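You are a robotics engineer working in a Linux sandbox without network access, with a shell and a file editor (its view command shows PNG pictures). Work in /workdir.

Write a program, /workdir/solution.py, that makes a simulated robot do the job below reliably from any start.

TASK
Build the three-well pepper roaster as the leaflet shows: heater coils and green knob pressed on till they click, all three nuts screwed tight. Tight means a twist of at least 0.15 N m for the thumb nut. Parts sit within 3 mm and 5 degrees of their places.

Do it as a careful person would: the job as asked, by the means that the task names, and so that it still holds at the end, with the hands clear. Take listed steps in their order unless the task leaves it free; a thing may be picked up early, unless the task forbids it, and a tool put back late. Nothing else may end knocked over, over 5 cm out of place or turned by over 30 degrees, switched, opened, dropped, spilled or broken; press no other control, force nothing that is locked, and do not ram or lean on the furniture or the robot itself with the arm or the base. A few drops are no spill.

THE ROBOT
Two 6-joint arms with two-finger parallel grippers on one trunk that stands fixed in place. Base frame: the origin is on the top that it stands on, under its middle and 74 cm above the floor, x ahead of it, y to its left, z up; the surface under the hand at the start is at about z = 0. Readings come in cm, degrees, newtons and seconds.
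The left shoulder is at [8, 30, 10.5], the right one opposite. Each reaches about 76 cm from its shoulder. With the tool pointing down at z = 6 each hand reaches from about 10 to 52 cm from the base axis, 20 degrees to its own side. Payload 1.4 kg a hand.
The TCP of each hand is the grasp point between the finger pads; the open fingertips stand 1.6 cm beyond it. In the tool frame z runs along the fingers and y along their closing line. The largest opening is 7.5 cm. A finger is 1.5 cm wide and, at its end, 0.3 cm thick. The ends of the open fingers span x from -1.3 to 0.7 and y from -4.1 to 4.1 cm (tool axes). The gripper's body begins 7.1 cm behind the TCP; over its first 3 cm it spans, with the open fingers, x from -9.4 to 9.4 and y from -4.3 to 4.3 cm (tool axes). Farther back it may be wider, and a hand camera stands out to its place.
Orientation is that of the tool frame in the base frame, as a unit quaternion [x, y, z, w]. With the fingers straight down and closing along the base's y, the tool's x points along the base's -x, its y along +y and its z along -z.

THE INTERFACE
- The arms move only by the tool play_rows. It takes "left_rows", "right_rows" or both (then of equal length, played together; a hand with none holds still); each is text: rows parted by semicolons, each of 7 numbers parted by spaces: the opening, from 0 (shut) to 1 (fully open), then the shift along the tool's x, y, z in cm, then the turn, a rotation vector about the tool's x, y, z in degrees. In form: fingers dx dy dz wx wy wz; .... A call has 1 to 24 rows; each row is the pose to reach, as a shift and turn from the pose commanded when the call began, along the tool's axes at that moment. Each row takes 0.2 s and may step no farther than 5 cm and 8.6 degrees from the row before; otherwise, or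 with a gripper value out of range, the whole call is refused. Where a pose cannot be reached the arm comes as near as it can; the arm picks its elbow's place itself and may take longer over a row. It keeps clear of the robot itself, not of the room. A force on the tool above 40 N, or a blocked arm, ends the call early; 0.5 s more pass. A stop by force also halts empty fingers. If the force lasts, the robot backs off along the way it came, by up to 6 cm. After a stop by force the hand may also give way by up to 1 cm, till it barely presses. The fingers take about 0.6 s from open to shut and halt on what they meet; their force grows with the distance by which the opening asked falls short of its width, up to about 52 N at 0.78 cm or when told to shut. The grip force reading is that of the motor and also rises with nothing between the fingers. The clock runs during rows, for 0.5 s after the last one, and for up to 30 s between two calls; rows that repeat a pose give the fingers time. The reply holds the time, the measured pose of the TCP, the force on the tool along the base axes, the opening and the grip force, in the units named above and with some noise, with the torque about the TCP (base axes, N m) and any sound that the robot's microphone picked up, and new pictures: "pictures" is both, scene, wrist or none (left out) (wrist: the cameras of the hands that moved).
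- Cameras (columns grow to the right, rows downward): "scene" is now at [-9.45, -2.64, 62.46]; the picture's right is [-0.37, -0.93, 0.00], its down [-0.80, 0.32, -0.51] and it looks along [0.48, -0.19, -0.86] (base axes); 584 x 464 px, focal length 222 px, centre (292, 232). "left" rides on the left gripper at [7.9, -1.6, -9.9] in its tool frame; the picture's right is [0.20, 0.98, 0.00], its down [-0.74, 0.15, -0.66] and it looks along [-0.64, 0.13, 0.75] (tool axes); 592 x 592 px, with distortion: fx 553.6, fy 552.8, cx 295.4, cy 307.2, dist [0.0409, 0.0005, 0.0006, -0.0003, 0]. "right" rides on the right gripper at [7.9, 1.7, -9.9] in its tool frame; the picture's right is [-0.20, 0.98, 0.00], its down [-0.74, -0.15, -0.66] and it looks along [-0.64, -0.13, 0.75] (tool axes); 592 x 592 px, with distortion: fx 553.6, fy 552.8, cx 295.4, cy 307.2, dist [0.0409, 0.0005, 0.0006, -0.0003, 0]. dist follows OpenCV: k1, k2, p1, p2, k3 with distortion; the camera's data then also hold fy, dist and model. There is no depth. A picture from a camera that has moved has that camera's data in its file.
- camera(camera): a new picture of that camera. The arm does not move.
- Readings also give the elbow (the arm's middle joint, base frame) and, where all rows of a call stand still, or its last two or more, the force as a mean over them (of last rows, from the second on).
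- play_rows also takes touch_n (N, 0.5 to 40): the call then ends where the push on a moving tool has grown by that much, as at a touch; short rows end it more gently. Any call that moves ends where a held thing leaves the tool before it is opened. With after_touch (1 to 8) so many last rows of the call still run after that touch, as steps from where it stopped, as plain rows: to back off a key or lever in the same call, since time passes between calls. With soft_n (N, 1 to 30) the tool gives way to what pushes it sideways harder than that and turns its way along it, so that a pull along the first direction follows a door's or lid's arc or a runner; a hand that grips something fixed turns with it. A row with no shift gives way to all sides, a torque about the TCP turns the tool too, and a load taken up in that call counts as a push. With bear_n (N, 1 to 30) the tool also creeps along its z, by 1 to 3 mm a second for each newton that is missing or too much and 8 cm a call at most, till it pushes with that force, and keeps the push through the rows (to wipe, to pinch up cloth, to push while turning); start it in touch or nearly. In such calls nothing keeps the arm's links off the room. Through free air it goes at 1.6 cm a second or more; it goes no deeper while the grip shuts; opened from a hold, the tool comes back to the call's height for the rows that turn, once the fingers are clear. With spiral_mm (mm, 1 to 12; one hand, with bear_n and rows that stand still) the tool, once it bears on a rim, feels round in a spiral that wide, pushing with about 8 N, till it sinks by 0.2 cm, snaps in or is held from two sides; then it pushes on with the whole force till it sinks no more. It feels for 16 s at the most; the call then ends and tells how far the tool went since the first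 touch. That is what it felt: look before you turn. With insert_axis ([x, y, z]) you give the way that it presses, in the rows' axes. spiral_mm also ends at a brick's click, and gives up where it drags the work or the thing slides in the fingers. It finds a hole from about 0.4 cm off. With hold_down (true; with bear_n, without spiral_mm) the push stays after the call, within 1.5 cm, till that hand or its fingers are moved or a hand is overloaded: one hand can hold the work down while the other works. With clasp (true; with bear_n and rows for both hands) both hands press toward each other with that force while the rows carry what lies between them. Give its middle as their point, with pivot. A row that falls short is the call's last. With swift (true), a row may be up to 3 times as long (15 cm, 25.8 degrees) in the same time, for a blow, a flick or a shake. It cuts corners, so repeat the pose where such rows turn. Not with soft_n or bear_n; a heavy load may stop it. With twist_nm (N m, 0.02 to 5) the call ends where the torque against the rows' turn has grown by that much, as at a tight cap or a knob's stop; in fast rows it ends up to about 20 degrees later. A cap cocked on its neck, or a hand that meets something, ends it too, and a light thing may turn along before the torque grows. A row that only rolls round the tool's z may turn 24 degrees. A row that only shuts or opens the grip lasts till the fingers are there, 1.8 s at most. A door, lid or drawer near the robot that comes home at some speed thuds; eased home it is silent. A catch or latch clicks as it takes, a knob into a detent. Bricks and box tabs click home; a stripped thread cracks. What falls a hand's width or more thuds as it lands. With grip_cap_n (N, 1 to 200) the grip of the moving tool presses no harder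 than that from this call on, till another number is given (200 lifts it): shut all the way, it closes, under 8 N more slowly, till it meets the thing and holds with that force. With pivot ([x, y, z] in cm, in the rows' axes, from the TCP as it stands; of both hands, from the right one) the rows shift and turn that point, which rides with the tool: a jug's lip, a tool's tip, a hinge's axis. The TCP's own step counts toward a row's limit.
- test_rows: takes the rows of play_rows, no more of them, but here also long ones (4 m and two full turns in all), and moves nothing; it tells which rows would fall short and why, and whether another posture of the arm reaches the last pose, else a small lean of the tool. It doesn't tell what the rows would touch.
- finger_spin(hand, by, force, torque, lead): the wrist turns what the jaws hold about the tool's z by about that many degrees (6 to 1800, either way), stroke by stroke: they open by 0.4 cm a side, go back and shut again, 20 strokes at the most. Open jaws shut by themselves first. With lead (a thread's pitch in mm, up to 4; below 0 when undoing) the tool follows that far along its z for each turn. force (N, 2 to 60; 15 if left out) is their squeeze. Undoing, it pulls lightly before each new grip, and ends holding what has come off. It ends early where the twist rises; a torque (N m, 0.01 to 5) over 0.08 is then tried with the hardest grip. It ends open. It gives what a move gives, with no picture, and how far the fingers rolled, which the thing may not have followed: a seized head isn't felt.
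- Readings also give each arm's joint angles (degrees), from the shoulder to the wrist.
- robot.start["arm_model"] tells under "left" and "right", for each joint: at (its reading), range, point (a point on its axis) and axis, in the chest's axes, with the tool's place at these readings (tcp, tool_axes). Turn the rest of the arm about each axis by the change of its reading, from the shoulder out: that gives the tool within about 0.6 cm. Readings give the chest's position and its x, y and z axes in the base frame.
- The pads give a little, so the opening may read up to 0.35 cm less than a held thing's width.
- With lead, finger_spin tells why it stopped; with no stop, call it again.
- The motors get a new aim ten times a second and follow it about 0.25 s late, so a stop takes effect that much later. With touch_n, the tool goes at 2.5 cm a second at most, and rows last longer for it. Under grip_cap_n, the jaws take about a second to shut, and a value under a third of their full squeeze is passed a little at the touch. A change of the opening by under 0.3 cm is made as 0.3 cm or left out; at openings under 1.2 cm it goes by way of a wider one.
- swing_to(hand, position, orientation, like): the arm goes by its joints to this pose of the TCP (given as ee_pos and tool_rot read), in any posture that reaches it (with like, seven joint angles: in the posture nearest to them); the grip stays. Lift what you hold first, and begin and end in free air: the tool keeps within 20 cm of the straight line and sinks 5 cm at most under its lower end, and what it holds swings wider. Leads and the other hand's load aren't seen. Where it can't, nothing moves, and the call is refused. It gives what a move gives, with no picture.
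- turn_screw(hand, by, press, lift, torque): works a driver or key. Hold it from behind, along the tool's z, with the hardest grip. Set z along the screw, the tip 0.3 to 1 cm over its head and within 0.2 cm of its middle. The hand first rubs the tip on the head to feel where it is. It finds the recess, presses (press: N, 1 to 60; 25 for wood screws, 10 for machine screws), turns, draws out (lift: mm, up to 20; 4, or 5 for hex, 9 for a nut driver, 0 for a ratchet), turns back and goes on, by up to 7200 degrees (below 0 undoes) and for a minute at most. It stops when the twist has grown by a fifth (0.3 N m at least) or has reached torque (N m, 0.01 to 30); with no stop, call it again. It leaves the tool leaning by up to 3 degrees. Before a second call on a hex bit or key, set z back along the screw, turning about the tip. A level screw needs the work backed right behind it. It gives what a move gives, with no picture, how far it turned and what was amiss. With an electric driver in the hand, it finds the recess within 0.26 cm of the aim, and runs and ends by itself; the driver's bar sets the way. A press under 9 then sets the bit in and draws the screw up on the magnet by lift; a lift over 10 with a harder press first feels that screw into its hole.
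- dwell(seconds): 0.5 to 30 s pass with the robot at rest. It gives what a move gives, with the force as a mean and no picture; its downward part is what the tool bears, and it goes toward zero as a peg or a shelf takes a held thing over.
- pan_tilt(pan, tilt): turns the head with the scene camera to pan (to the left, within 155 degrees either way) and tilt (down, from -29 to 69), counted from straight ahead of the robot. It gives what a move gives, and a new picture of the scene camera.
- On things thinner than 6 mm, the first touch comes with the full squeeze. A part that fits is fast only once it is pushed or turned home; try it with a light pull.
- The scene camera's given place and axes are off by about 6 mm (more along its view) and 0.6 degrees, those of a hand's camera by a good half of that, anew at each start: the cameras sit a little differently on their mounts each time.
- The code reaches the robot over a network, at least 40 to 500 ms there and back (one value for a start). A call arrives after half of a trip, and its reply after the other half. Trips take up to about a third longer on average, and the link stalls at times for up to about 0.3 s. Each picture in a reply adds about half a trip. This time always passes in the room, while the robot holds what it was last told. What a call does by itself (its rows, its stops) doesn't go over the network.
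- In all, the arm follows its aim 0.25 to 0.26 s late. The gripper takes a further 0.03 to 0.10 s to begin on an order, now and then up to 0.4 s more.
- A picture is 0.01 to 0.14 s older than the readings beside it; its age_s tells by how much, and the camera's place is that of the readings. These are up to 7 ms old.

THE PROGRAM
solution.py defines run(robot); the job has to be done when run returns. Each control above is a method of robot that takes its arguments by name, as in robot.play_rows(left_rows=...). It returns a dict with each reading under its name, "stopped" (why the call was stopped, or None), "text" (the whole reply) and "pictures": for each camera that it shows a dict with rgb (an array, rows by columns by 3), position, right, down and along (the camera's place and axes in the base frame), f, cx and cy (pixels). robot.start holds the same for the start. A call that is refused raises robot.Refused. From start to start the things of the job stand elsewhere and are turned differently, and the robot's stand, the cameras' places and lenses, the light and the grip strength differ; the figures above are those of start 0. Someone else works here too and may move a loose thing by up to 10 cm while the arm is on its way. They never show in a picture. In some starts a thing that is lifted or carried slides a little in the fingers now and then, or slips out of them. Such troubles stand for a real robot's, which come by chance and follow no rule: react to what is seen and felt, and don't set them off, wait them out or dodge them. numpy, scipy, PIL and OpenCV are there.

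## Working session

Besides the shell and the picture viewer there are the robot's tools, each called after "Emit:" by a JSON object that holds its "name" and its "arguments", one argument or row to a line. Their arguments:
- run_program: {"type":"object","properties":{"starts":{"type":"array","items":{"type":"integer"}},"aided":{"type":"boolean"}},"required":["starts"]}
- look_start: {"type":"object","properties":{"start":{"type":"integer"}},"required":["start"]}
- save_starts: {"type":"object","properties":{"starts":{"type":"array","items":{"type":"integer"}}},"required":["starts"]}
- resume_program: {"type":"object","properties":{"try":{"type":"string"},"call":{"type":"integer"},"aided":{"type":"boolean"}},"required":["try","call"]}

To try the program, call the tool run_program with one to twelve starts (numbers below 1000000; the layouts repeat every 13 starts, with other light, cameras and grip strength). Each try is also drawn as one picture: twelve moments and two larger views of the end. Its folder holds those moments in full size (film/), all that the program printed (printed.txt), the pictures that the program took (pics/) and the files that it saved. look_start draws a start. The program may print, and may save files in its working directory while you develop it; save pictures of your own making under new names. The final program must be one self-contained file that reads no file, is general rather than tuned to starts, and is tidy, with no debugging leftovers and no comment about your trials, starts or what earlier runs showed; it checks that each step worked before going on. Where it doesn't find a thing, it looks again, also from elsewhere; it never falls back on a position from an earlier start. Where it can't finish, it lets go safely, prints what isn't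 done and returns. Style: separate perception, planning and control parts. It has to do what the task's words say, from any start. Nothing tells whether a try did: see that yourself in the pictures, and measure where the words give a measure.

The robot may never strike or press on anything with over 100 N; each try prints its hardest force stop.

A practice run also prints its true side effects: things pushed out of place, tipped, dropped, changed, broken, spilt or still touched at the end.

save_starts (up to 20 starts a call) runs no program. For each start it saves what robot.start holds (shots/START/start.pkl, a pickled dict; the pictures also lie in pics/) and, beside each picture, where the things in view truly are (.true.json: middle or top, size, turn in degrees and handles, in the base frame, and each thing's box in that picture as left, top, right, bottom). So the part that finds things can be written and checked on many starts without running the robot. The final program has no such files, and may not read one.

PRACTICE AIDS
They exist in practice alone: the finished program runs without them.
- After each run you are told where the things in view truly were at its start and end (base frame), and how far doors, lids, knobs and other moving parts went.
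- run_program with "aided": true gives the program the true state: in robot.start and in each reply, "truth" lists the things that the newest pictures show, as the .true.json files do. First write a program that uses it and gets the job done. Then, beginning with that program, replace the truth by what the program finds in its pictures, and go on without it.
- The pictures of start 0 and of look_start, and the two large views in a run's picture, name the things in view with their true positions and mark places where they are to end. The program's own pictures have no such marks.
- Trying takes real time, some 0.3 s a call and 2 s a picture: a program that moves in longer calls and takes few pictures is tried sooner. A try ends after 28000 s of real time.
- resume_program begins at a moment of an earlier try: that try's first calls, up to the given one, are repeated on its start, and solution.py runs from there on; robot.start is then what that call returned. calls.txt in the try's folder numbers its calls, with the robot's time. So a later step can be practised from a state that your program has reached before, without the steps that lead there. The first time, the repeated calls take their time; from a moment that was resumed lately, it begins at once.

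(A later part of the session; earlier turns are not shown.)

Emit:
{"name": "run_program", "arguments": {
  "starts": [51,52,54,58,59,60,61,62,63,66,69,71],
  "aided": false
}}

```text
start 51: the program ran to its end; ended at 2455 s after 957 calls; force stops 0; side effects: none; picture: runs/041_start51/film.png
truly, at the start (base frame, cm): roaster base middle [28.4, -25.0, 7.8], turned -90.0 degrees; clay well middle [46.3, -17.1, 5.6], turned -115.0 degrees; clay well middle [45.0, -2.5, 5.6], turned -71.0 degrees; clay well middle [38.4, 14.3, 5.6], turned -68.0 degrees; roaster shell middle [41.4, -48.1, 5.6], turned -61.0 degrees; roaster top plate middle [16.7, -61.7, 1.4], turned -76.0 degrees; well lid middle [9.5, -16.8, 1.6], turned -95.0 degrees; well lid middle [18.8, -2.0, 1.6], turned -111.0 degrees; well lid middle [8.7, 10.8, 1.6], turned -123.0 degrees; heater coil middle [32.7, -6.9, 3.7], turned -91.0 degrees; heater coil middle [30.2, 3.2, 3.7], turned -90.0 degrees; heater coil middle [29.2, 14.4, 3.7], turned -90.0 degrees; thumb nut middle [21.9, -37.1, 0.7], turned -118.0 degrees; green knob middle [16.6, -13.7, 0.9], turned -70.0 degrees; leaflet middle [65.9, -27.4, 13.3], turned -90.0 degrees
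truly, at the end (base frame, cm): roaster base middle [28.4, -25.0, 7.8], turned -90.0 degrees; clay well middle [28.2, -21.1, 8.8], turned -55.0 degrees; clay well middle [35.1, -25.0, 8.8], turned -85.0 degrees; clay well middle [28.3, -29.1, 8.8], turned -125.0 degrees; roaster shell middle [30.5, -25.0, 8.0], turned -8.0 degrees; roaster top plate middle [30.5, -25.0, 15.0], turned 31.0 degrees; well lid middle [28.2, -21.0, 15.3], turned -133.0 degrees; well lid middle [28.2, -29.1, 15.3], turned -179.0 degrees; well lid middle [35.0, -25.0, 15.3], turned 153.0 degrees; thumb nut middle [34.1, -31.1, 14.7], turned -110.0 degrees; thumb nut middle [23.5, -25.1, 14.7], turned -97.0 degrees; thumb nut middle [34.0, -18.9, 14.7], turned -8.0 degrees; green knob middle [19.0, -25.1, 3.1], turned -61.0 degrees
Setback: the coil is not where it was.
Setback: the right arm was stopped in row 9 (right hand): the held thing left the tool; the commanded pose is now the measured one.
Setback: the nut is the wrong way up.
Setback: the right arm was stopped in row 8 (right hand): the held thing left the tool; the commanded pose is now the measured one.
The roaster is built. Clicks heard: 4. Nuts tightened with: 0.45 N m, 0.37 N m, 0.52 N m.

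start 52: the program ran to its end; ended at 2245 s after 799 calls; force stops 0; side effects: none; picture: runs/041_start52/film.png
truly, at the start (base frame, cm): roaster base middle [28.4, -25.0, 7.8], turned -90.0 degrees; clay well middle [48.3, -16.6, 5.6], turned -75.0 degrees; clay well middle [38.5, -0.8, 5.6], turned -93.0 degrees; clay well middle [38.9, 10.8, 5.6], turned -110.0 degrees; roaster shell middle [43.9, -48.7, 5.6], turned -88.0 degrees; roaster top plate middle [26.6, -68.1, 1.4], turned -58.0 degrees; well lid middle [10.6, -9.7, 1.6], turned -56.0 degrees; well lid middle [9.8, 1.8, 1.6], turned -70.0 degrees; well lid middle [14.1, 15.3, 1.6], turned -100.0 degrees; heater coil middle [33.7, -10.1, 3.7], turned -96.0 degrees; heater coil middle [28.5, 0.9, 3.7], turned -80.0 degrees; heater coil middle [28.8, 14.5, 3.7], turned -98.0 degrees; thumb nut middle [19.7, -36.8, 0.7], turned -115.0 degrees; green knob middle [19.2, -14.0, 0.9], turned -111.0 degrees; leaflet middle [65.3, -15.7, 13.3], turned -92.0 degrees
truly, at the end (base frame, cm): roaster base middle [28.4, -25.0, 7.8], turned -90.0 degrees; clay well middle [28.3, -21.0, 8.8], turned -33.0 degrees; clay well middle [28.2, -29.0, 8.8], turned -162.0 degrees; roaster shell middle [30.5, -24.9, 8.0], turned -36.0 degrees; roaster top plate middle [30.6, -24.9, 15.0], turned -90.0 degrees; well lid middle [35.1, -24.9, 15.3], turned -114.0 degrees; well lid middle [28.2, -29.0, 15.3], turned -132.0 degrees; well lid middle [28.3, -21.0, 15.3], turned -83.0 degrees; heater coil middle [35.1, -25.0, 6.9], turned 118.0 degrees; thumb nut middle [34.0, -18.9, 14.7], turned -45.0 degrees; thumb nut middle [34.0, -31.0, 14.7], turned -71.0 degrees; thumb nut middle [23.5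, -25.0, 14.7], turned -6.0 degrees; green knob middle [19.0, -25.0, 3.1], turned -51.0 degrees
The roaster is built. Clicks heard: 4. Nuts tightened with: 0.34 N m, 0.26 N m, 0.37 N m.

start 54: the program ran to its end; ended at 2423 s after 842 calls; force stops 0; side effects: none; picture: runs/041_start54/film.png
truly, at the start (base frame, cm): roaster base middle [26.4, -24.6, 7.8], turned -92.0 degrees; clay well middle [42.5, -7.6, 5.6], turned -90.0 degrees; clay well middle [43.0, 1.7, 5.6], turned -109.0 degrees; clay well middle [38.4, 14.3, 5.6], turned -90.0 degrees; roaster shell middle [40.0, -48.7, 5.6], turned -105.0 degrees; roaster top plate middle [23.2, -64.6, 1.4], turned -57.0 degrees; well lid middle [20.9, -8.5, 1.6], turned -109.0 degrees; well lid middle [12.4, 2.0, 1.6], turned -102.0 degrees; well lid middle [11.6, 12.0, 1.6], turned -75.0 degrees; heater coil middle [32.3, -7.1, 3.7], turned -94.0 degrees; heater coil middle [33.9, 2.6, 3.7], turned -92.0 degrees; heater coil middle [28.9, 12.5, 3.7], turned -89.0 degrees; green knob middle [17.1, -17.1, 0.9], turned -87.0 degrees; leaflet middle [65.0, -20.7, 13.3], turned -95.0 degrees
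truly, at the end (base frame, cm): roaster base middle [26.4, -24.6, 7.8], turned -92.0 degrees; clay well middle [26.2, -28.6, 8.8], turned -117.0 degrees; clay well middle [33.2, -24.8, 8.8], turned -134.0 degrees; clay well middle [26.4, -20.6, 8.8], turned -119.0 degrees; roaster shell middle [28.6, -24.6, 8.0], turned -54.0 degrees; roaster top plate middle [28.6, -24.6, 15.0], turned 28.0 degrees; well lid middle [26.4, -20.6, 15.3], turned -138.0 degrees; well lid middle [26.1, -28.5, 15.3], turned -178.0 degrees; well lid middle [33.1, -24.8, 15.3], turned -174.0 degrees; heater coil middle [33.1, -24.8, 6.9], turned 36.0 degrees; thumb nut middle [32.3, -18.7, 14.7], turned 77.0 degrees; thumb nut middle [31.8, -30.9, 14.7], turned -143.0 degrees; thumb nut middle [21.5, -24.4, 14.7], turned -52.0 degrees; green knob middle [17.0, -24.2, 3.1], turned -64.0 degrees
The roaster is built. Clicks heard: 4. Nuts tightened with: 0.48 N m, 0.44 N m, 0.27 N m.

start 58: the program ran to its end; ended at 3015 s after 1050 calls; force stops 0; side effects: none; picture: runs/041_start58/film.png
truly, at the start (base frame, cm): roaster base middle [28.4, -15.0, 7.8], turned -90.0 degrees; clay well middle [44.9, -8.7, 5.6], turned -100.0 degrees; clay well middle [45.9, 9.3, 5.6], turned -124.0 degrees; clay well middle [42.7, 20.1, 5.6], turned -107.0 degrees; roaster shell middle [40.5, -38.0, 5.6], turned -89.0 degrees; roaster top plate middle [21.3, -54.7, 1.4], turned -63.0 degrees; well lid middle [26.7, -0.2, 1.6], turned -97.0 degrees; well lid middle [15.1, 1.8, 1.6], turned -95.0 degrees; well lid middle [11.2, 11.7, 1.6], turned -104.0 degrees; heater coil middle [36.3, 1.0, 3.7], turned -89.0 degrees; heater coil middle [27.9, 11.0, 3.7], turned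 -92.0 degrees; heater coil middle [28.2, 26.4, 3.7], turned -98.0 degrees; thumb nut middle [12.6, -17.2, 0.7], turned -68.0 degrees; thumb nut middle [26.2, -35.2, 0.7], turned -125.0 degrees; green knob middle [15.0, -10.3, 0.9], turned -108.0 degrees; leaflet middle [62.2, -26.7, 13.3], turned -92.0 degrees
truly, at the end (base frame, cm): roaster base middle [28.4, -15.0, 7.8], turned -90.0 degrees; clay well middle [28.2, -19.0, 8.8], turned -117.0 degrees; clay well middle [35.1, -15.0, 8.8], turned -117.0 degrees; clay well middle [28.3, -11.1, 8.8], turned -155.0 degrees; roaster shell middle [30.5, -15.0, 8.0], turned -32.0 degrees; roaster top plate middle [30.5, -15.1, 15.0], turned 150.0 degrees; well lid middle [28.2, -11.0, 15.3], turned -83.0 degrees; well lid middle [35.1, -15.0, 15.3], turned -140.0 degrees; well lid middle [28.2, -19.0, 15.3], turned -165.0 degrees; heater coil middle [35.1, -15.0, 6.9], turned 35.0 degrees; heater coil middle [28.2, -19.0, 6.9], turned 167.0 degrees; heater coil middle [28.2, -11.0, 6.9], turned -108.0 degrees; thumb nut middle [23.5, -15.0, 14.7], turned -67.0 degrees; thumb nut middle [34.0, -8.9, 14.7], turned -80.0 degrees; thumb nut middle [34.0, -21.1, 14.7], turned 1.0 degrees; green knob middle [19.0, -15.0, 3.1], turned -47.0 degrees
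Setback: the left arm was stopped in row 5 (left hand): the held thing left the tool; the commanded pose is now the measured one.
Setback: the right arm was stopped in row 6 (right hand): the held thing left the tool; the commanded pose is now the measured one.
Setback: the right arm was stopped in row 6 (right hand): the held thing left the tool; the commanded pose is now the measured one.
Setback: the coil did not click.
The roaster is built. Clicks heard: 3. Nuts tightened with: 0.41 N m, 0.27 N m, 0.50 N m.

start 59: the program ran to its end; ended at 2275 s after 882 calls; force stops 0; side effects: none; picture: runs/041_start59/film.png
truly, at the start (base frame, cm): roaster base middle [28.4, -25.0, 7.8], turned -90.0 degrees; clay well middle [40.2, -8.4, 5.6], turned -107.0 degrees; clay well middle [37.9, 2.2, 5.6], turned -95.0 degrees; clay well middle [39.5, 12.6, 5.6], turned -117.0 degrees; roaster shell middle [39.0, -50.4, 5.6], turned -97.0 degrees; roaster top plate middle [21.3, -61.7, 1.4], turned -86.0 degrees; well lid middle [16.2, -8.8, 1.6], turned -114.0 degrees; well lid middle [17.9, 2.2, 1.6], turned -101.0 degrees; well lid middle [9.8, 13.2, 1.6], turned -90.0 degrees; heater coil middle [28.3, -8.4, 3.7], turned -88.0 degrees; heater coil middle [28.6, 1.2, 3.7], turned -82.0 degrees; heater coil middle [29.8, 16.6, 3.7], turned -103.0 degrees; green knob middle [13.7, -21.5, 0.9], turned -108.0 degrees; leaflet middle [60.5, -16.0, 13.3], turned -101.0 degrees
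truly, at the end (base frame, cm): roaster base middle [28.4, -25.0, 7.8], turned -90.0 degrees; clay well middle [28.2, -28.9, 8.8], turned -130.0 degrees; roaster shell middle [30.5, -24.9, 8.0], turned -39.0 degrees; roaster top plate middle [30.6, -25.0, 15.0], turned 30.0 degrees; well lid middle [28.2, -29.0, 15.3], turned -178.0 degrees; well lid middle [28.1, -21.0, 15.3], turned -148.0 degrees; well lid middle [35.1, -24.9, 15.3], turned 169.0 degrees; heater coil middle [28.2, -29.0, 6.9], turned 23.0 degrees; thumb nut middle [23.5, -25.0, 14.7], turned -26.0 degrees; thumb nut middle [34.0, -31.0, 14.7], turned 165.0 degrees; thumb nut middle [34.0, -18.9, 14.7], turned -3.0 degrees; green knob middle [19.0, -25.0, 3.1], turned -63.0 degrees
The roaster is built. Clicks heard: 4. Nuts tightened with: 0.38 N m, 0.49 N m, 0.44 N m.

start 60: the program ran to its end; ended at 2632 s after 895 calls; force stops 0; side effects: none; picture: runs/041_start60/film.png
truly, at the start (base frame, cm): roaster base middle [32.6, 5.5, 7.8], turned -91.0 degrees; clay well middle [41.4, 21.9, 5.6], turned -86.0 degrees; clay well middle [37.9, 29.9, 5.6], turned -96.0 degrees; clay well middle [47.8, 34.8, 5.6], turned -101.0 degrees; roaster shell middle [34.1, -16.4, 5.6], turned -87.0 degrees; roaster top plate middle [22.1, -31.3, 1.4], turned -86.0 degrees; well lid middle [18.2, 23.4, 1.6], turned -72.0 degrees; well lid middle [16.4, 32.8, 1.6], turned -78.0 degrees; well lid middle [14.8, 42.6, 1.6], turned -76.0 degrees; heater coil middle [29.4, 20.6, 3.7], turned -92.0 degrees; heater coil middle [28.7, 30.7, 3.7], turned -105.0 degrees; heater coil middle [32.5, 43.6, 3.7], turned -60.0 degrees; thumb nut middle [17.6, -7.1, 0.7], turned -77.0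 degrees; thumb nut middle [12.7, -8.1, 0.7], turned -80.0 degrees; thumb nut middle [7.5, -10.5, 0.7], turned -73.0 degrees; green knob middle [15.4, 3.6, 0.9], turned -110.0 degrees
truly, at the end (base frame, cm): roaster base middle [32.6, 5.5, 7.8], turned -91.0 degrees; roaster shell middle [34.7, 5.4, 8.0], turned -73.0 degrees; roaster top plate middle [34.7, 5.5, 15.0], turned -91.0 degrees; well lid middle [32.3, 1.5, 15.3], turned -124.0 degrees; well lid middle [32.5, 9.5, 15.3], turned -35.0 degrees; well lid middle [39.4, 5.4, 15.3], turned -118.0 degrees; thumb nut middle [38.3, 11.5, 14.7], turned -55.0 degrees; thumb nut middle [38.1, -0.6, 14.7], turned -62.0 degrees; thumb nut middle [27.7, 5.6, 14.7], turned -89.0 degrees; green knob middle [23.2, 5.7, 3.1], turned -141.0 degrees
Setback: the right arm was stopped in row 17 (right hand): the held thing left the tool; the commanded pose is now the measured one.
The roaster is built. Clicks heard: 4. Nuts tightened with: 0.25 N m, 0.27 N m, 0.32 N m.

start 61: the program ran to its end; ended at 2635 s after 890 calls; force stops 0; side effects: none; picture: runs/041_start61/film.png
truly, at the start (base frame, cm): roaster base middle [27.1, -24.7, 7.8], turned -90.0 degrees; clay well middle [42.7, -10.4, 5.6], turned -90.0 degrees; clay well middle [38.6, 2.0, 5.6], turned -71.0 degrees; clay well middle [40.7, 15.0, 5.6], turned -59.0 degrees; roaster shell middle [36.5, -49.0, 5.6], turned -98.0 degrees; roaster top plate middle [18.0, -65.8, 1.4], turned -103.0 degrees; well lid middle [7.6, -15.1, 1.6], turned -119.0 degrees; well lid middle [18.2, 2.1, 1.6], turned -118.0 degrees; well lid middle [20.4, 12.5, 1.6], turned -103.0 degrees; heater coil middle [33.5, -8.0, 3.7], turned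 -82.0 degrees; heater coil middle [28.8, 3.0, 3.7], turned -87.0 degrees; heater coil middle [30.6, 14.7, 3.7], turned -97.0 degrees; thumb nut middle [23.4, -36.3, 0.7], turned -86.0 degrees; thumb nut middle [16.0, -46.5, 0.7], turned -113.0 degrees; green knob middle [18.3, -18.8, 0.9], turned -117.0 degrees; leaflet middle [59.9, -18.2, 13.3], turned -94.0 degrees
truly, at the end (base frame, cm): roaster base middle [27.1, -24.7, 7.8], turned -90.0 degrees; clay well middle [26.9, -28.7, 8.8], turned -100.0 degrees; clay well middle [26.9, -20.6, 8.8], turned -84.0 degrees; roaster shell middle [29.1, -24.7, 8.0], turned -40.0 degrees; roaster top plate middle [29.2, -24.7, 15.0], turned 30.0 degrees; well lid middle [33.8, -24.7, 15.3], turned -156.0 degrees; well lid middle [27.0, -20.6, 15.3], turned -163.0 degrees; well lid middle [26.8, -28.6, 15.3], turned -166.0 degrees; heater coil middle [26.9, -20.7, 6.9], turned -105.0 degrees; thumb nut middle [32.6, -30.8, 14.7], turned -75.0 degrees; thumb nut middle [32.7, -18.7, 14.7], turned 56.0 degrees; thumb nut middle [22.2, -24.7, 14.7], turned -33.0 degrees; green knob middle [17.7, -24.7, 3.1], turned -111.0 degrees
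The roaster is built. Clicks heard: 4. Nuts tightened with: 0.27 N m, 0.37 N m, 0.50 N m.

start 62: the program ran to its end; ended at 2234 s after 849 calls; force stops 0; side effects: none; picture: runs/041_start62/film.png
truly, at the start (base frame, cm): roaster base middle [28.5, -14.0, 7.8], turned -90.0 degrees; clay well middle [47.5, -9.8, 5.6], turned -103.0 degrees; clay well middle [43.1, 8.2, 5.6], turned -93.0 degrees; clay well middle [45.9, 18.4, 5.6], turned -81.0 degrees; roaster shell middle [38.8, -37.6, 5.6], turned -82.0 degrees; roaster top plate middle [21.7, -54.4, 1.4], turned -61.0 degrees; well lid middle [9.5, -8.7, 1.6], turned -65.0 degrees; well lid middle [19.3, 3.0, 1.6], turned -64.0 degrees; well lid middle [15.4, 23.8, 1.6], turned -96.0 degrees; heater coil middle [29.7, 1.4, 3.7], turned -81.0 degrees; heater coil middle [33.1, 11.0, 3.7], turned -98.0 degrees; heater coil middle [33.2, 24.1, 3.7], turned -109.0 degrees; thumb nut middle [24.7, -32.3, 0.7], turned -84.0 degrees; thumb nut middle [16.3, -28.9, 0.7], turned -72.0 degrees; thumb nut middle [22.9, -27.8, 0.7], turned -69.0 degrees; green knob middle [18.0, -6.0, 0.9], turned -98.0 degrees
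truly, at the end (base frame, cm): roaster base middle [28.5, -14.1, 7.8], turned -90.0 degrees; clay well middle [28.3, -18.1, 8.8], turned -114.0 degrees; clay well middle [35.2, -14.1, 8.8], turned -103.0 degrees; clay well middle [28.3, -10.1, 8.8], turned -122.0 degrees; roaster shell middle [30.7, -13.9, 8.0], turned -28.0 degrees; roaster top plate middle [30.6, -14.0, 15.0], turned 150.0 degrees; well lid middle [28.4, -18.1, 15.3], turned -114.0 degrees; well lid middle [35.2, -14.0, 15.3], turned -104.0 degrees; well lid middle [28.3, -10.1, 15.3], turned -62.0 degrees; heater coil middle [28.3, -18.0, 6.9], turned 118.0 degrees; heater coil middle [35.2, -14.0, 6.9], turned -165.0 degrees; thumb nut middle [23.6, -14.1, 14.7], turned -27.0 degrees; thumb nut middle [34.1, -8.0, 14.7], turned 117.0 degrees; thumb nut middle [34.1, -20.1, 14.7], turned -44.0 degrees; green knob middle [19.1, -14.1, 3.1], turned -40.0 degrees
The roaster is built. Clicks heard: 4. Nuts tightened with: 0.31 N m, 0.38 N m, 0.30 N m.

start 63: the program ran to its end; ended at 2424 s after 878 calls; force stops 0; side effects: none; picture: runs/041_start63/film.png
truly, at the start (base frame, cm): roaster base middle [30.3, 5.8, 7.8], turned -89.0 degrees; clay well middle [43.1, 21.6, 5.6], turned -78.0 degrees; clay well middle [41.8, 30.8, 5.6], turned -83.0 degrees; clay well middle [38.5, 39.0, 5.6], turned -99.0 degrees; roaster shell middle [38.2, -16.1, 5.6], turned -92.0 degrees; roaster top plate middle [35.5, -35.5, 1.4], turned -68.0 degrees; well lid middle [8.1, 13.1, 1.6], turned -70.0 degrees; well lid middle [20.5, 24.8, 1.6], turned -97.0 degrees; well lid middle [17.8, 43.8, 1.6], turned -112.0 degrees; heater coil middle [30.7, 20.7, 3.7], turned -91.0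 degrees; heater coil middle [31.6, 29.8, 3.7], turned -98.0 degrees; thumb nut middle [25.4, -12.3, 0.7], turned -86.0 degrees; thumb nut middle [8.8, -2.3, 0.7], turned -68.0 degrees; thumb nut middle [23.0, -19.3, 0.7], turned -57.0 degrees; green knob middle [13.6, 4.3, 0.9], turned -101.0 degrees; leaflet middle [65.8, 12.4, 13.3], turned -91.0 degrees
truly, at the end (base frame, cm): roaster base middle [30.3, 5.8, 7.8], turned -89.0 degrees; roaster shell middle [32.5, 5.8, 8.0], turned -73.0 degrees; roaster top plate middle [32.4, 5.8, 15.0], turned 31.0 degrees; well lid middle [37.1, 5.9, 15.3], turned -50.0 degrees; well lid middle [30.1, 9.7, 15.3], turned -146.0 degrees; well lid middle [30.3, 1.8, 15.3], turned 125.0 degrees; thumb nut middle [25.4, 5.7, 14.7], turned -90.0 degrees; thumb nut middle [36.0, -0.1, 14.7], turned 145.0 degrees; thumb nut middle [35.8, 12.0, 14.7], turned -28.0 degrees; green knob middle [20.9, 5.6, 3.1], turned -141.0 degrees
Setback: the left arm was stopped in row 1 (left hand): the held thing left the tool; the commanded pose is now the measured one.
Setback: the coil is not where it was.
Setback: the fingers do not hold the nut.
The roaster is built. Clicks heard: 4. Nuts tightened with: 0.36 N m, 0.34 N m, 0.40 N m.

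start 66: the program ran to its end; ended at 2227 s after 841 calls; force stops 0; side effects: none; picture: runs/041_start66/film.png
truly, at the start (base frame, cm): roaster base middle [28.4, -15.0, 7.8], turned -90.0 degrees; clay well middle [42.5, 1.4, 5.6], turned -103.0 degrees; clay well middle [43.6, 11.3, 5.6], turned -101.0 degrees; clay well middle [38.6, 20.8, 5.6], turned -77.0 degrees; roaster shell middle [38.5, -40.3, 5.6], turned -109.0 degrees; roaster top plate middle [18.6, -54.0, 1.4], turned -68.0 degrees; well lid middle [14.7, 1.0, 1.6], turned -125.0 degrees; well lid middle [19.0, 11.0, 1.6], turned -99.0 degrees; well lid middle [10.8, 11.4, 1.6], turned -91.0 degrees; heater coil middle [28.4, 2.2, 3.7], turned -82.0 degrees; heater coil middle [31.4, 12.1, 3.7], turned -91.0 degrees; heater coil middle [29.2, 23.5, 3.7], turned -90.0 degrees; thumb nut middle [12.8, -16.1, 0.7], turned -78.0 degrees; thumb nut middle [13.9, -28.8, 0.7], turned -118.0 degrees; thumb nut middle [22.3, -33.5, 0.7], turned -109.0 degrees; green knob middle [13.5, -8.2, 0.9], turned -83.0 degrees
truly, at the end (base frame, cm): roaster base middle [28.4, -15.0, 7.8], turned -90.0 degrees; clay well middle [28.2, -19.0, 8.8], turned -104.0 degrees; clay well middle [28.2, -11.0, 8.8], turned -120.0 degrees; roaster shell middle [30.4, -15.0, 8.0], turned -51.0 degrees; roaster top plate middle [30.6, -15.0, 15.0], turned 30.0 degrees; well lid middle [28.3, -11.0, 15.3], turned -157.0 degrees; well lid middle [28.2, -18.9, 15.3], turned -147.0 degrees; well lid middle [35.1, -14.9, 15.3], turned -154.0 degrees; heater coil middle [28.2, -19.0, 6.9], turned -112.0 degrees; heater coil middle [28.2, -11.0, 6.9], turned -147.0 degrees; heater coil middle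 [35.1, -15.0, 6.9], turned -136.0 degrees; thumb nut middle [23.5, -15.0, 14.7], turned -163.0 degrees; thumb nut middle [34.0, -8.9, 14.7], turned 70.0 degrees; thumb nut middle [34.0, -21.1, 14.7], turned -71.0 degrees; green knob middle [19.0, -15.0, 3.1], turned -18.0 degrees
The roaster is built. Clicks heard: 4. Nuts tightened with: 0.44 N m, 0.35 N m, 0.51 N m.

start 69: the program ran to its end; ended at 2232 s after 837 calls; force stops 0; side effects: none; picture: runs/041_start69/film.png
truly, at the start (base frame, cm): roaster base middle [30.0, 5.5, 7.8], turned -88.0 degrees; clay well middle [40.5, 22.3, 5.6], turned -86.0 degrees; clay well middle [38.0, 32.6, 5.6], turned -94.0 degrees; clay well middle [39.9, 43.9, 5.6], turned -70.0 degrees; roaster shell middle [40.6, -20.6, 5.6], turned -71.0 degrees; roaster top plate middle [27.5, -36.8, 1.4], turned -72.0 degrees; well lid middle [6.5, 12.6, 1.6], turned -66.0 degrees; well lid middle [20.4, 32.9, 1.6], turned -109.0 degrees; well lid middle [13.6, 41.5, 1.6], turned -91.0 degrees; heater coil middle [30.9, 21.1, 3.7], turned -97.0 degrees; heater coil middle [29.4, 30.8, 3.7], turned -92.0 degrees; thumb nut middle [13.5, 3.3, 0.7], turned -85.0 degrees; thumb nut middle [14.2, -3.5, 0.7], turned -116.0 degrees; thumb nut middle [12.1, -16.0, 0.7], turned -117.0 degrees; green knob middle [14.7, 14.5, 0.9], turned -103.0 degrees; leaflet middle [63.1, 15.9, 13.3], turned -85.0 degrees
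truly, at the end (base frame, cm): roaster base middle [30.0, 5.5, 7.8], turned -88.0 degrees; clay well middle [30.1, 1.5, 8.8], turned -125.0 degrees; clay well middle [29.8, 9.4, 8.8], turned -151.0 degrees; roaster shell middle [32.2, 5.5, 8.0], turned -29.0 degrees; roaster top plate middle [32.2, 5.6, 15.0], turned 33.0 degrees; well lid middle [36.8, 5.7, 15.3], turned -44.0 degrees; well lid middle [30.1, 1.4, 15.3], turned 150.0 degrees; well lid middle [29.7, 9.4, 15.3], turned -135.0 degrees; thumb nut middle [25.1, 5.3, 14.7], turned -77.0 degrees; thumb nut middle [35.4, 11.8, 14.7], turned -90.0 degrees; thumb nut middle [35.9, -0.3, 14.7], turned -129.0 degrees; green knob middle [20.6, 5.1, 3.1], turned -128.0 degrees
The roaster is built. Clicks heard: 4. Nuts tightened with: 0.49 N m, 0.32 N m, 0.38 N m.

start 71: the program ran to its end; ended at 2443 s after 889 calls; force stops 0; side effects: none; picture: runs/041_start71/film.png
truly, at the start (base frame, cm): roaster base middle [28.4, -15.0, 7.8], turned -90.0 degrees; clay well middle [44.9, -8.7, 5.6], turned -100.0 degrees; clay well middle [45.9, 9.3, 5.6], turned -124.0 degrees; clay well middle [42.7, 20.1, 5.6], turned -107.0 degrees; roaster shell middle [40.5, -38.0, 5.6], turned -89.0 degrees; roaster top plate middle [21.3, -54.7, 1.4], turned -63.0 degrees; well lid middle [26.7, -0.2, 1.6], turned -97.0 degrees; well lid middle [15.1, 1.8, 1.6], turned -95.0 degrees; well lid middle [11.2, 11.7, 1.6], turned -104.0 degrees; heater coil middle [36.3, 1.0, 3.7], turned -89.0 degrees; heater coil middle [27.9, 11.0, 3.7], turned -92.0 degrees; heater coil middle [28.2, 26.4, 3.7], turned -98.0 degrees; thumb nut middle [12.6, -17.2, 0.7], turned -68.0 degrees; thumb nut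 middle [26.2, -35.2, 0.7], turned -125.0 degrees; green knob middle [15.0, -10.3, 0.9], turned -108.0 degrees; leaflet middle [62.2, -26.7, 13.3], turned -92.0 degrees
truly, at the end (base frame, cm): roaster base middle [28.4, -15.0, 7.8], turned -90.0 degrees; clay well middle [35.2, -15.0, 8.8], turned -117.0 degrees; clay well middle [28.2, -19.0, 8.8], turned -117.0 degrees; clay well middle [28.2, -11.1, 8.8], turned -155.0 degrees; roaster shell middle [30.5, -14.9, 8.0], turned -35.0 degrees; roaster top plate middle [30.6, -15.0, 15.0], turned 150.0 degrees; well lid middle [28.2, -11.0, 15.3], turned -76.0 degrees; well lid middle [28.2, -18.9, 15.3], turned -139.0 degrees; well lid middle [35.2, -15.0, 15.3], turned -159.0 degrees; heater coil middle [28.2, -19.0, 6.9], turned -139.0 degrees; heater coil middle [35.1, -15.0, 6.9], turned 10.0 degrees; heater coil middle [28.2, -11.0, 6.9], turned -147.0 degrees; thumb nut middle [23.5, -15.0, 14.7], turned -71.0 degrees; thumb nut middle [34.0, -8.9, 14.7], turned -81.0 degrees; thumb nut middle [34.0, -21.1, 14.7], turned -5.0 degrees; green knob middle [19.0, -15.0, 3.1], turned -46.0 degrees
Setback: the coil is not where it was.
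The roaster is built. Clicks heard: 4. Nuts tightened with: 0.45 N m, 0.47 N m, 0.34 N m.
```

```bash
cd /workdir/runs/041_start58; ls; cat printed.txt; head -c 1500 calls.txt; grep -n -i "click\|left the tool\|thud\|pop\|sound" calls.txt | cut -c1-260
```

```text
calls.txt
film
film.png
pics
printed.txt
solution.py
Setback: the left arm was stopped in row 5 (left hand): the held thing left the tool; the commanded pose is now the measured one.
Setback: the right arm was stopped in row 6 (right hand): the held thing left the tool; the commanded pose is now the measured one.
Setback: the right arm was stopped in row 6 (right hand): the held thing left the tool; the commanded pose is now the measured one.
Setback: the coil did not click.
The roaster is built. Clicks heard: 3. Nuts tightened with: 0.41 N m, 0.27 N m, 0.50 N m.
1 3.8 s play_rows
2 7.8 s play_rows
3 10.6 s play_rows
4 14.0 s play_rows
5 14.2 s camera
6 21.3 s play_rows
7 25.1 s play_rows
8 25.4 s camera
9 30.8 s play_rows
10 34.9 s play_rows
11 35.8 s play_rows
12 41.0 s play_rows
13 45.5 s play_rows
14 46.5 s play_rows
15 47.4 s camera
16 58.3 s play_rows
17 61.1 s play_rows
18 62.0 s play_rows
19 67.8 s play_rows
20 72.4 s play_rows
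21 73.4 s play_rows
22 78.3 s play_rows
23 79.2 s play_rows
24 85.2 s play_rows
25 86.1 s play_rows
26 87.1 s play_rows
27 89.3 s play_rows
28 92.0 s play_rows
29 93.4 s play_rows
30 97.0 s play_rows
31 97.3 s camera
32 100.7 s play_rows
33 101.0 s camera
34 106.8 s play_rows
35 107.7 s play_rows
36 120.0 s play_rows
37 121.0 s play_rows
38 126.7 s play_rows
39 127.7 s play_rows
40 133.5 s play_rows
41 134.5 s play_rows
42 135.5 s play_rows
43 137.2 s play_rows
44 138.9 s play_rows
45 139.9 s play_rows
46 146.2 s play_rows
47 147.2 s play_rows
48 153.0 s play_rows
49 157.6 s play_rows
50 158.5 s play_rows
51 163.5 s play_rows
52 168.1 s play_rows
53 172.7 s play_rows
54 177.2 s play_rows
55 178.2 s play_rows
56 183.2 s play_rows
57 187.7 s play_rows
58 192.3 s play_rows
59 196.9 s play_rows
60 197.9 s play_rows
61 202.8 s play_rows
62 207.4 s play_rows
63 212.0 s play_rows
64 216.6 s play_rows
65 217.5 s play_rows
66 221.7 s play_rows
67 223.2 s play_rows
68 224.8 s play_rows
69 226.4 s play_rows
70 228.2 s play_rows
71 229.6 s play_rows
72 231.5 s play_rows
73 232.5 s play_rows
74 233.1 s camera
75 242
```

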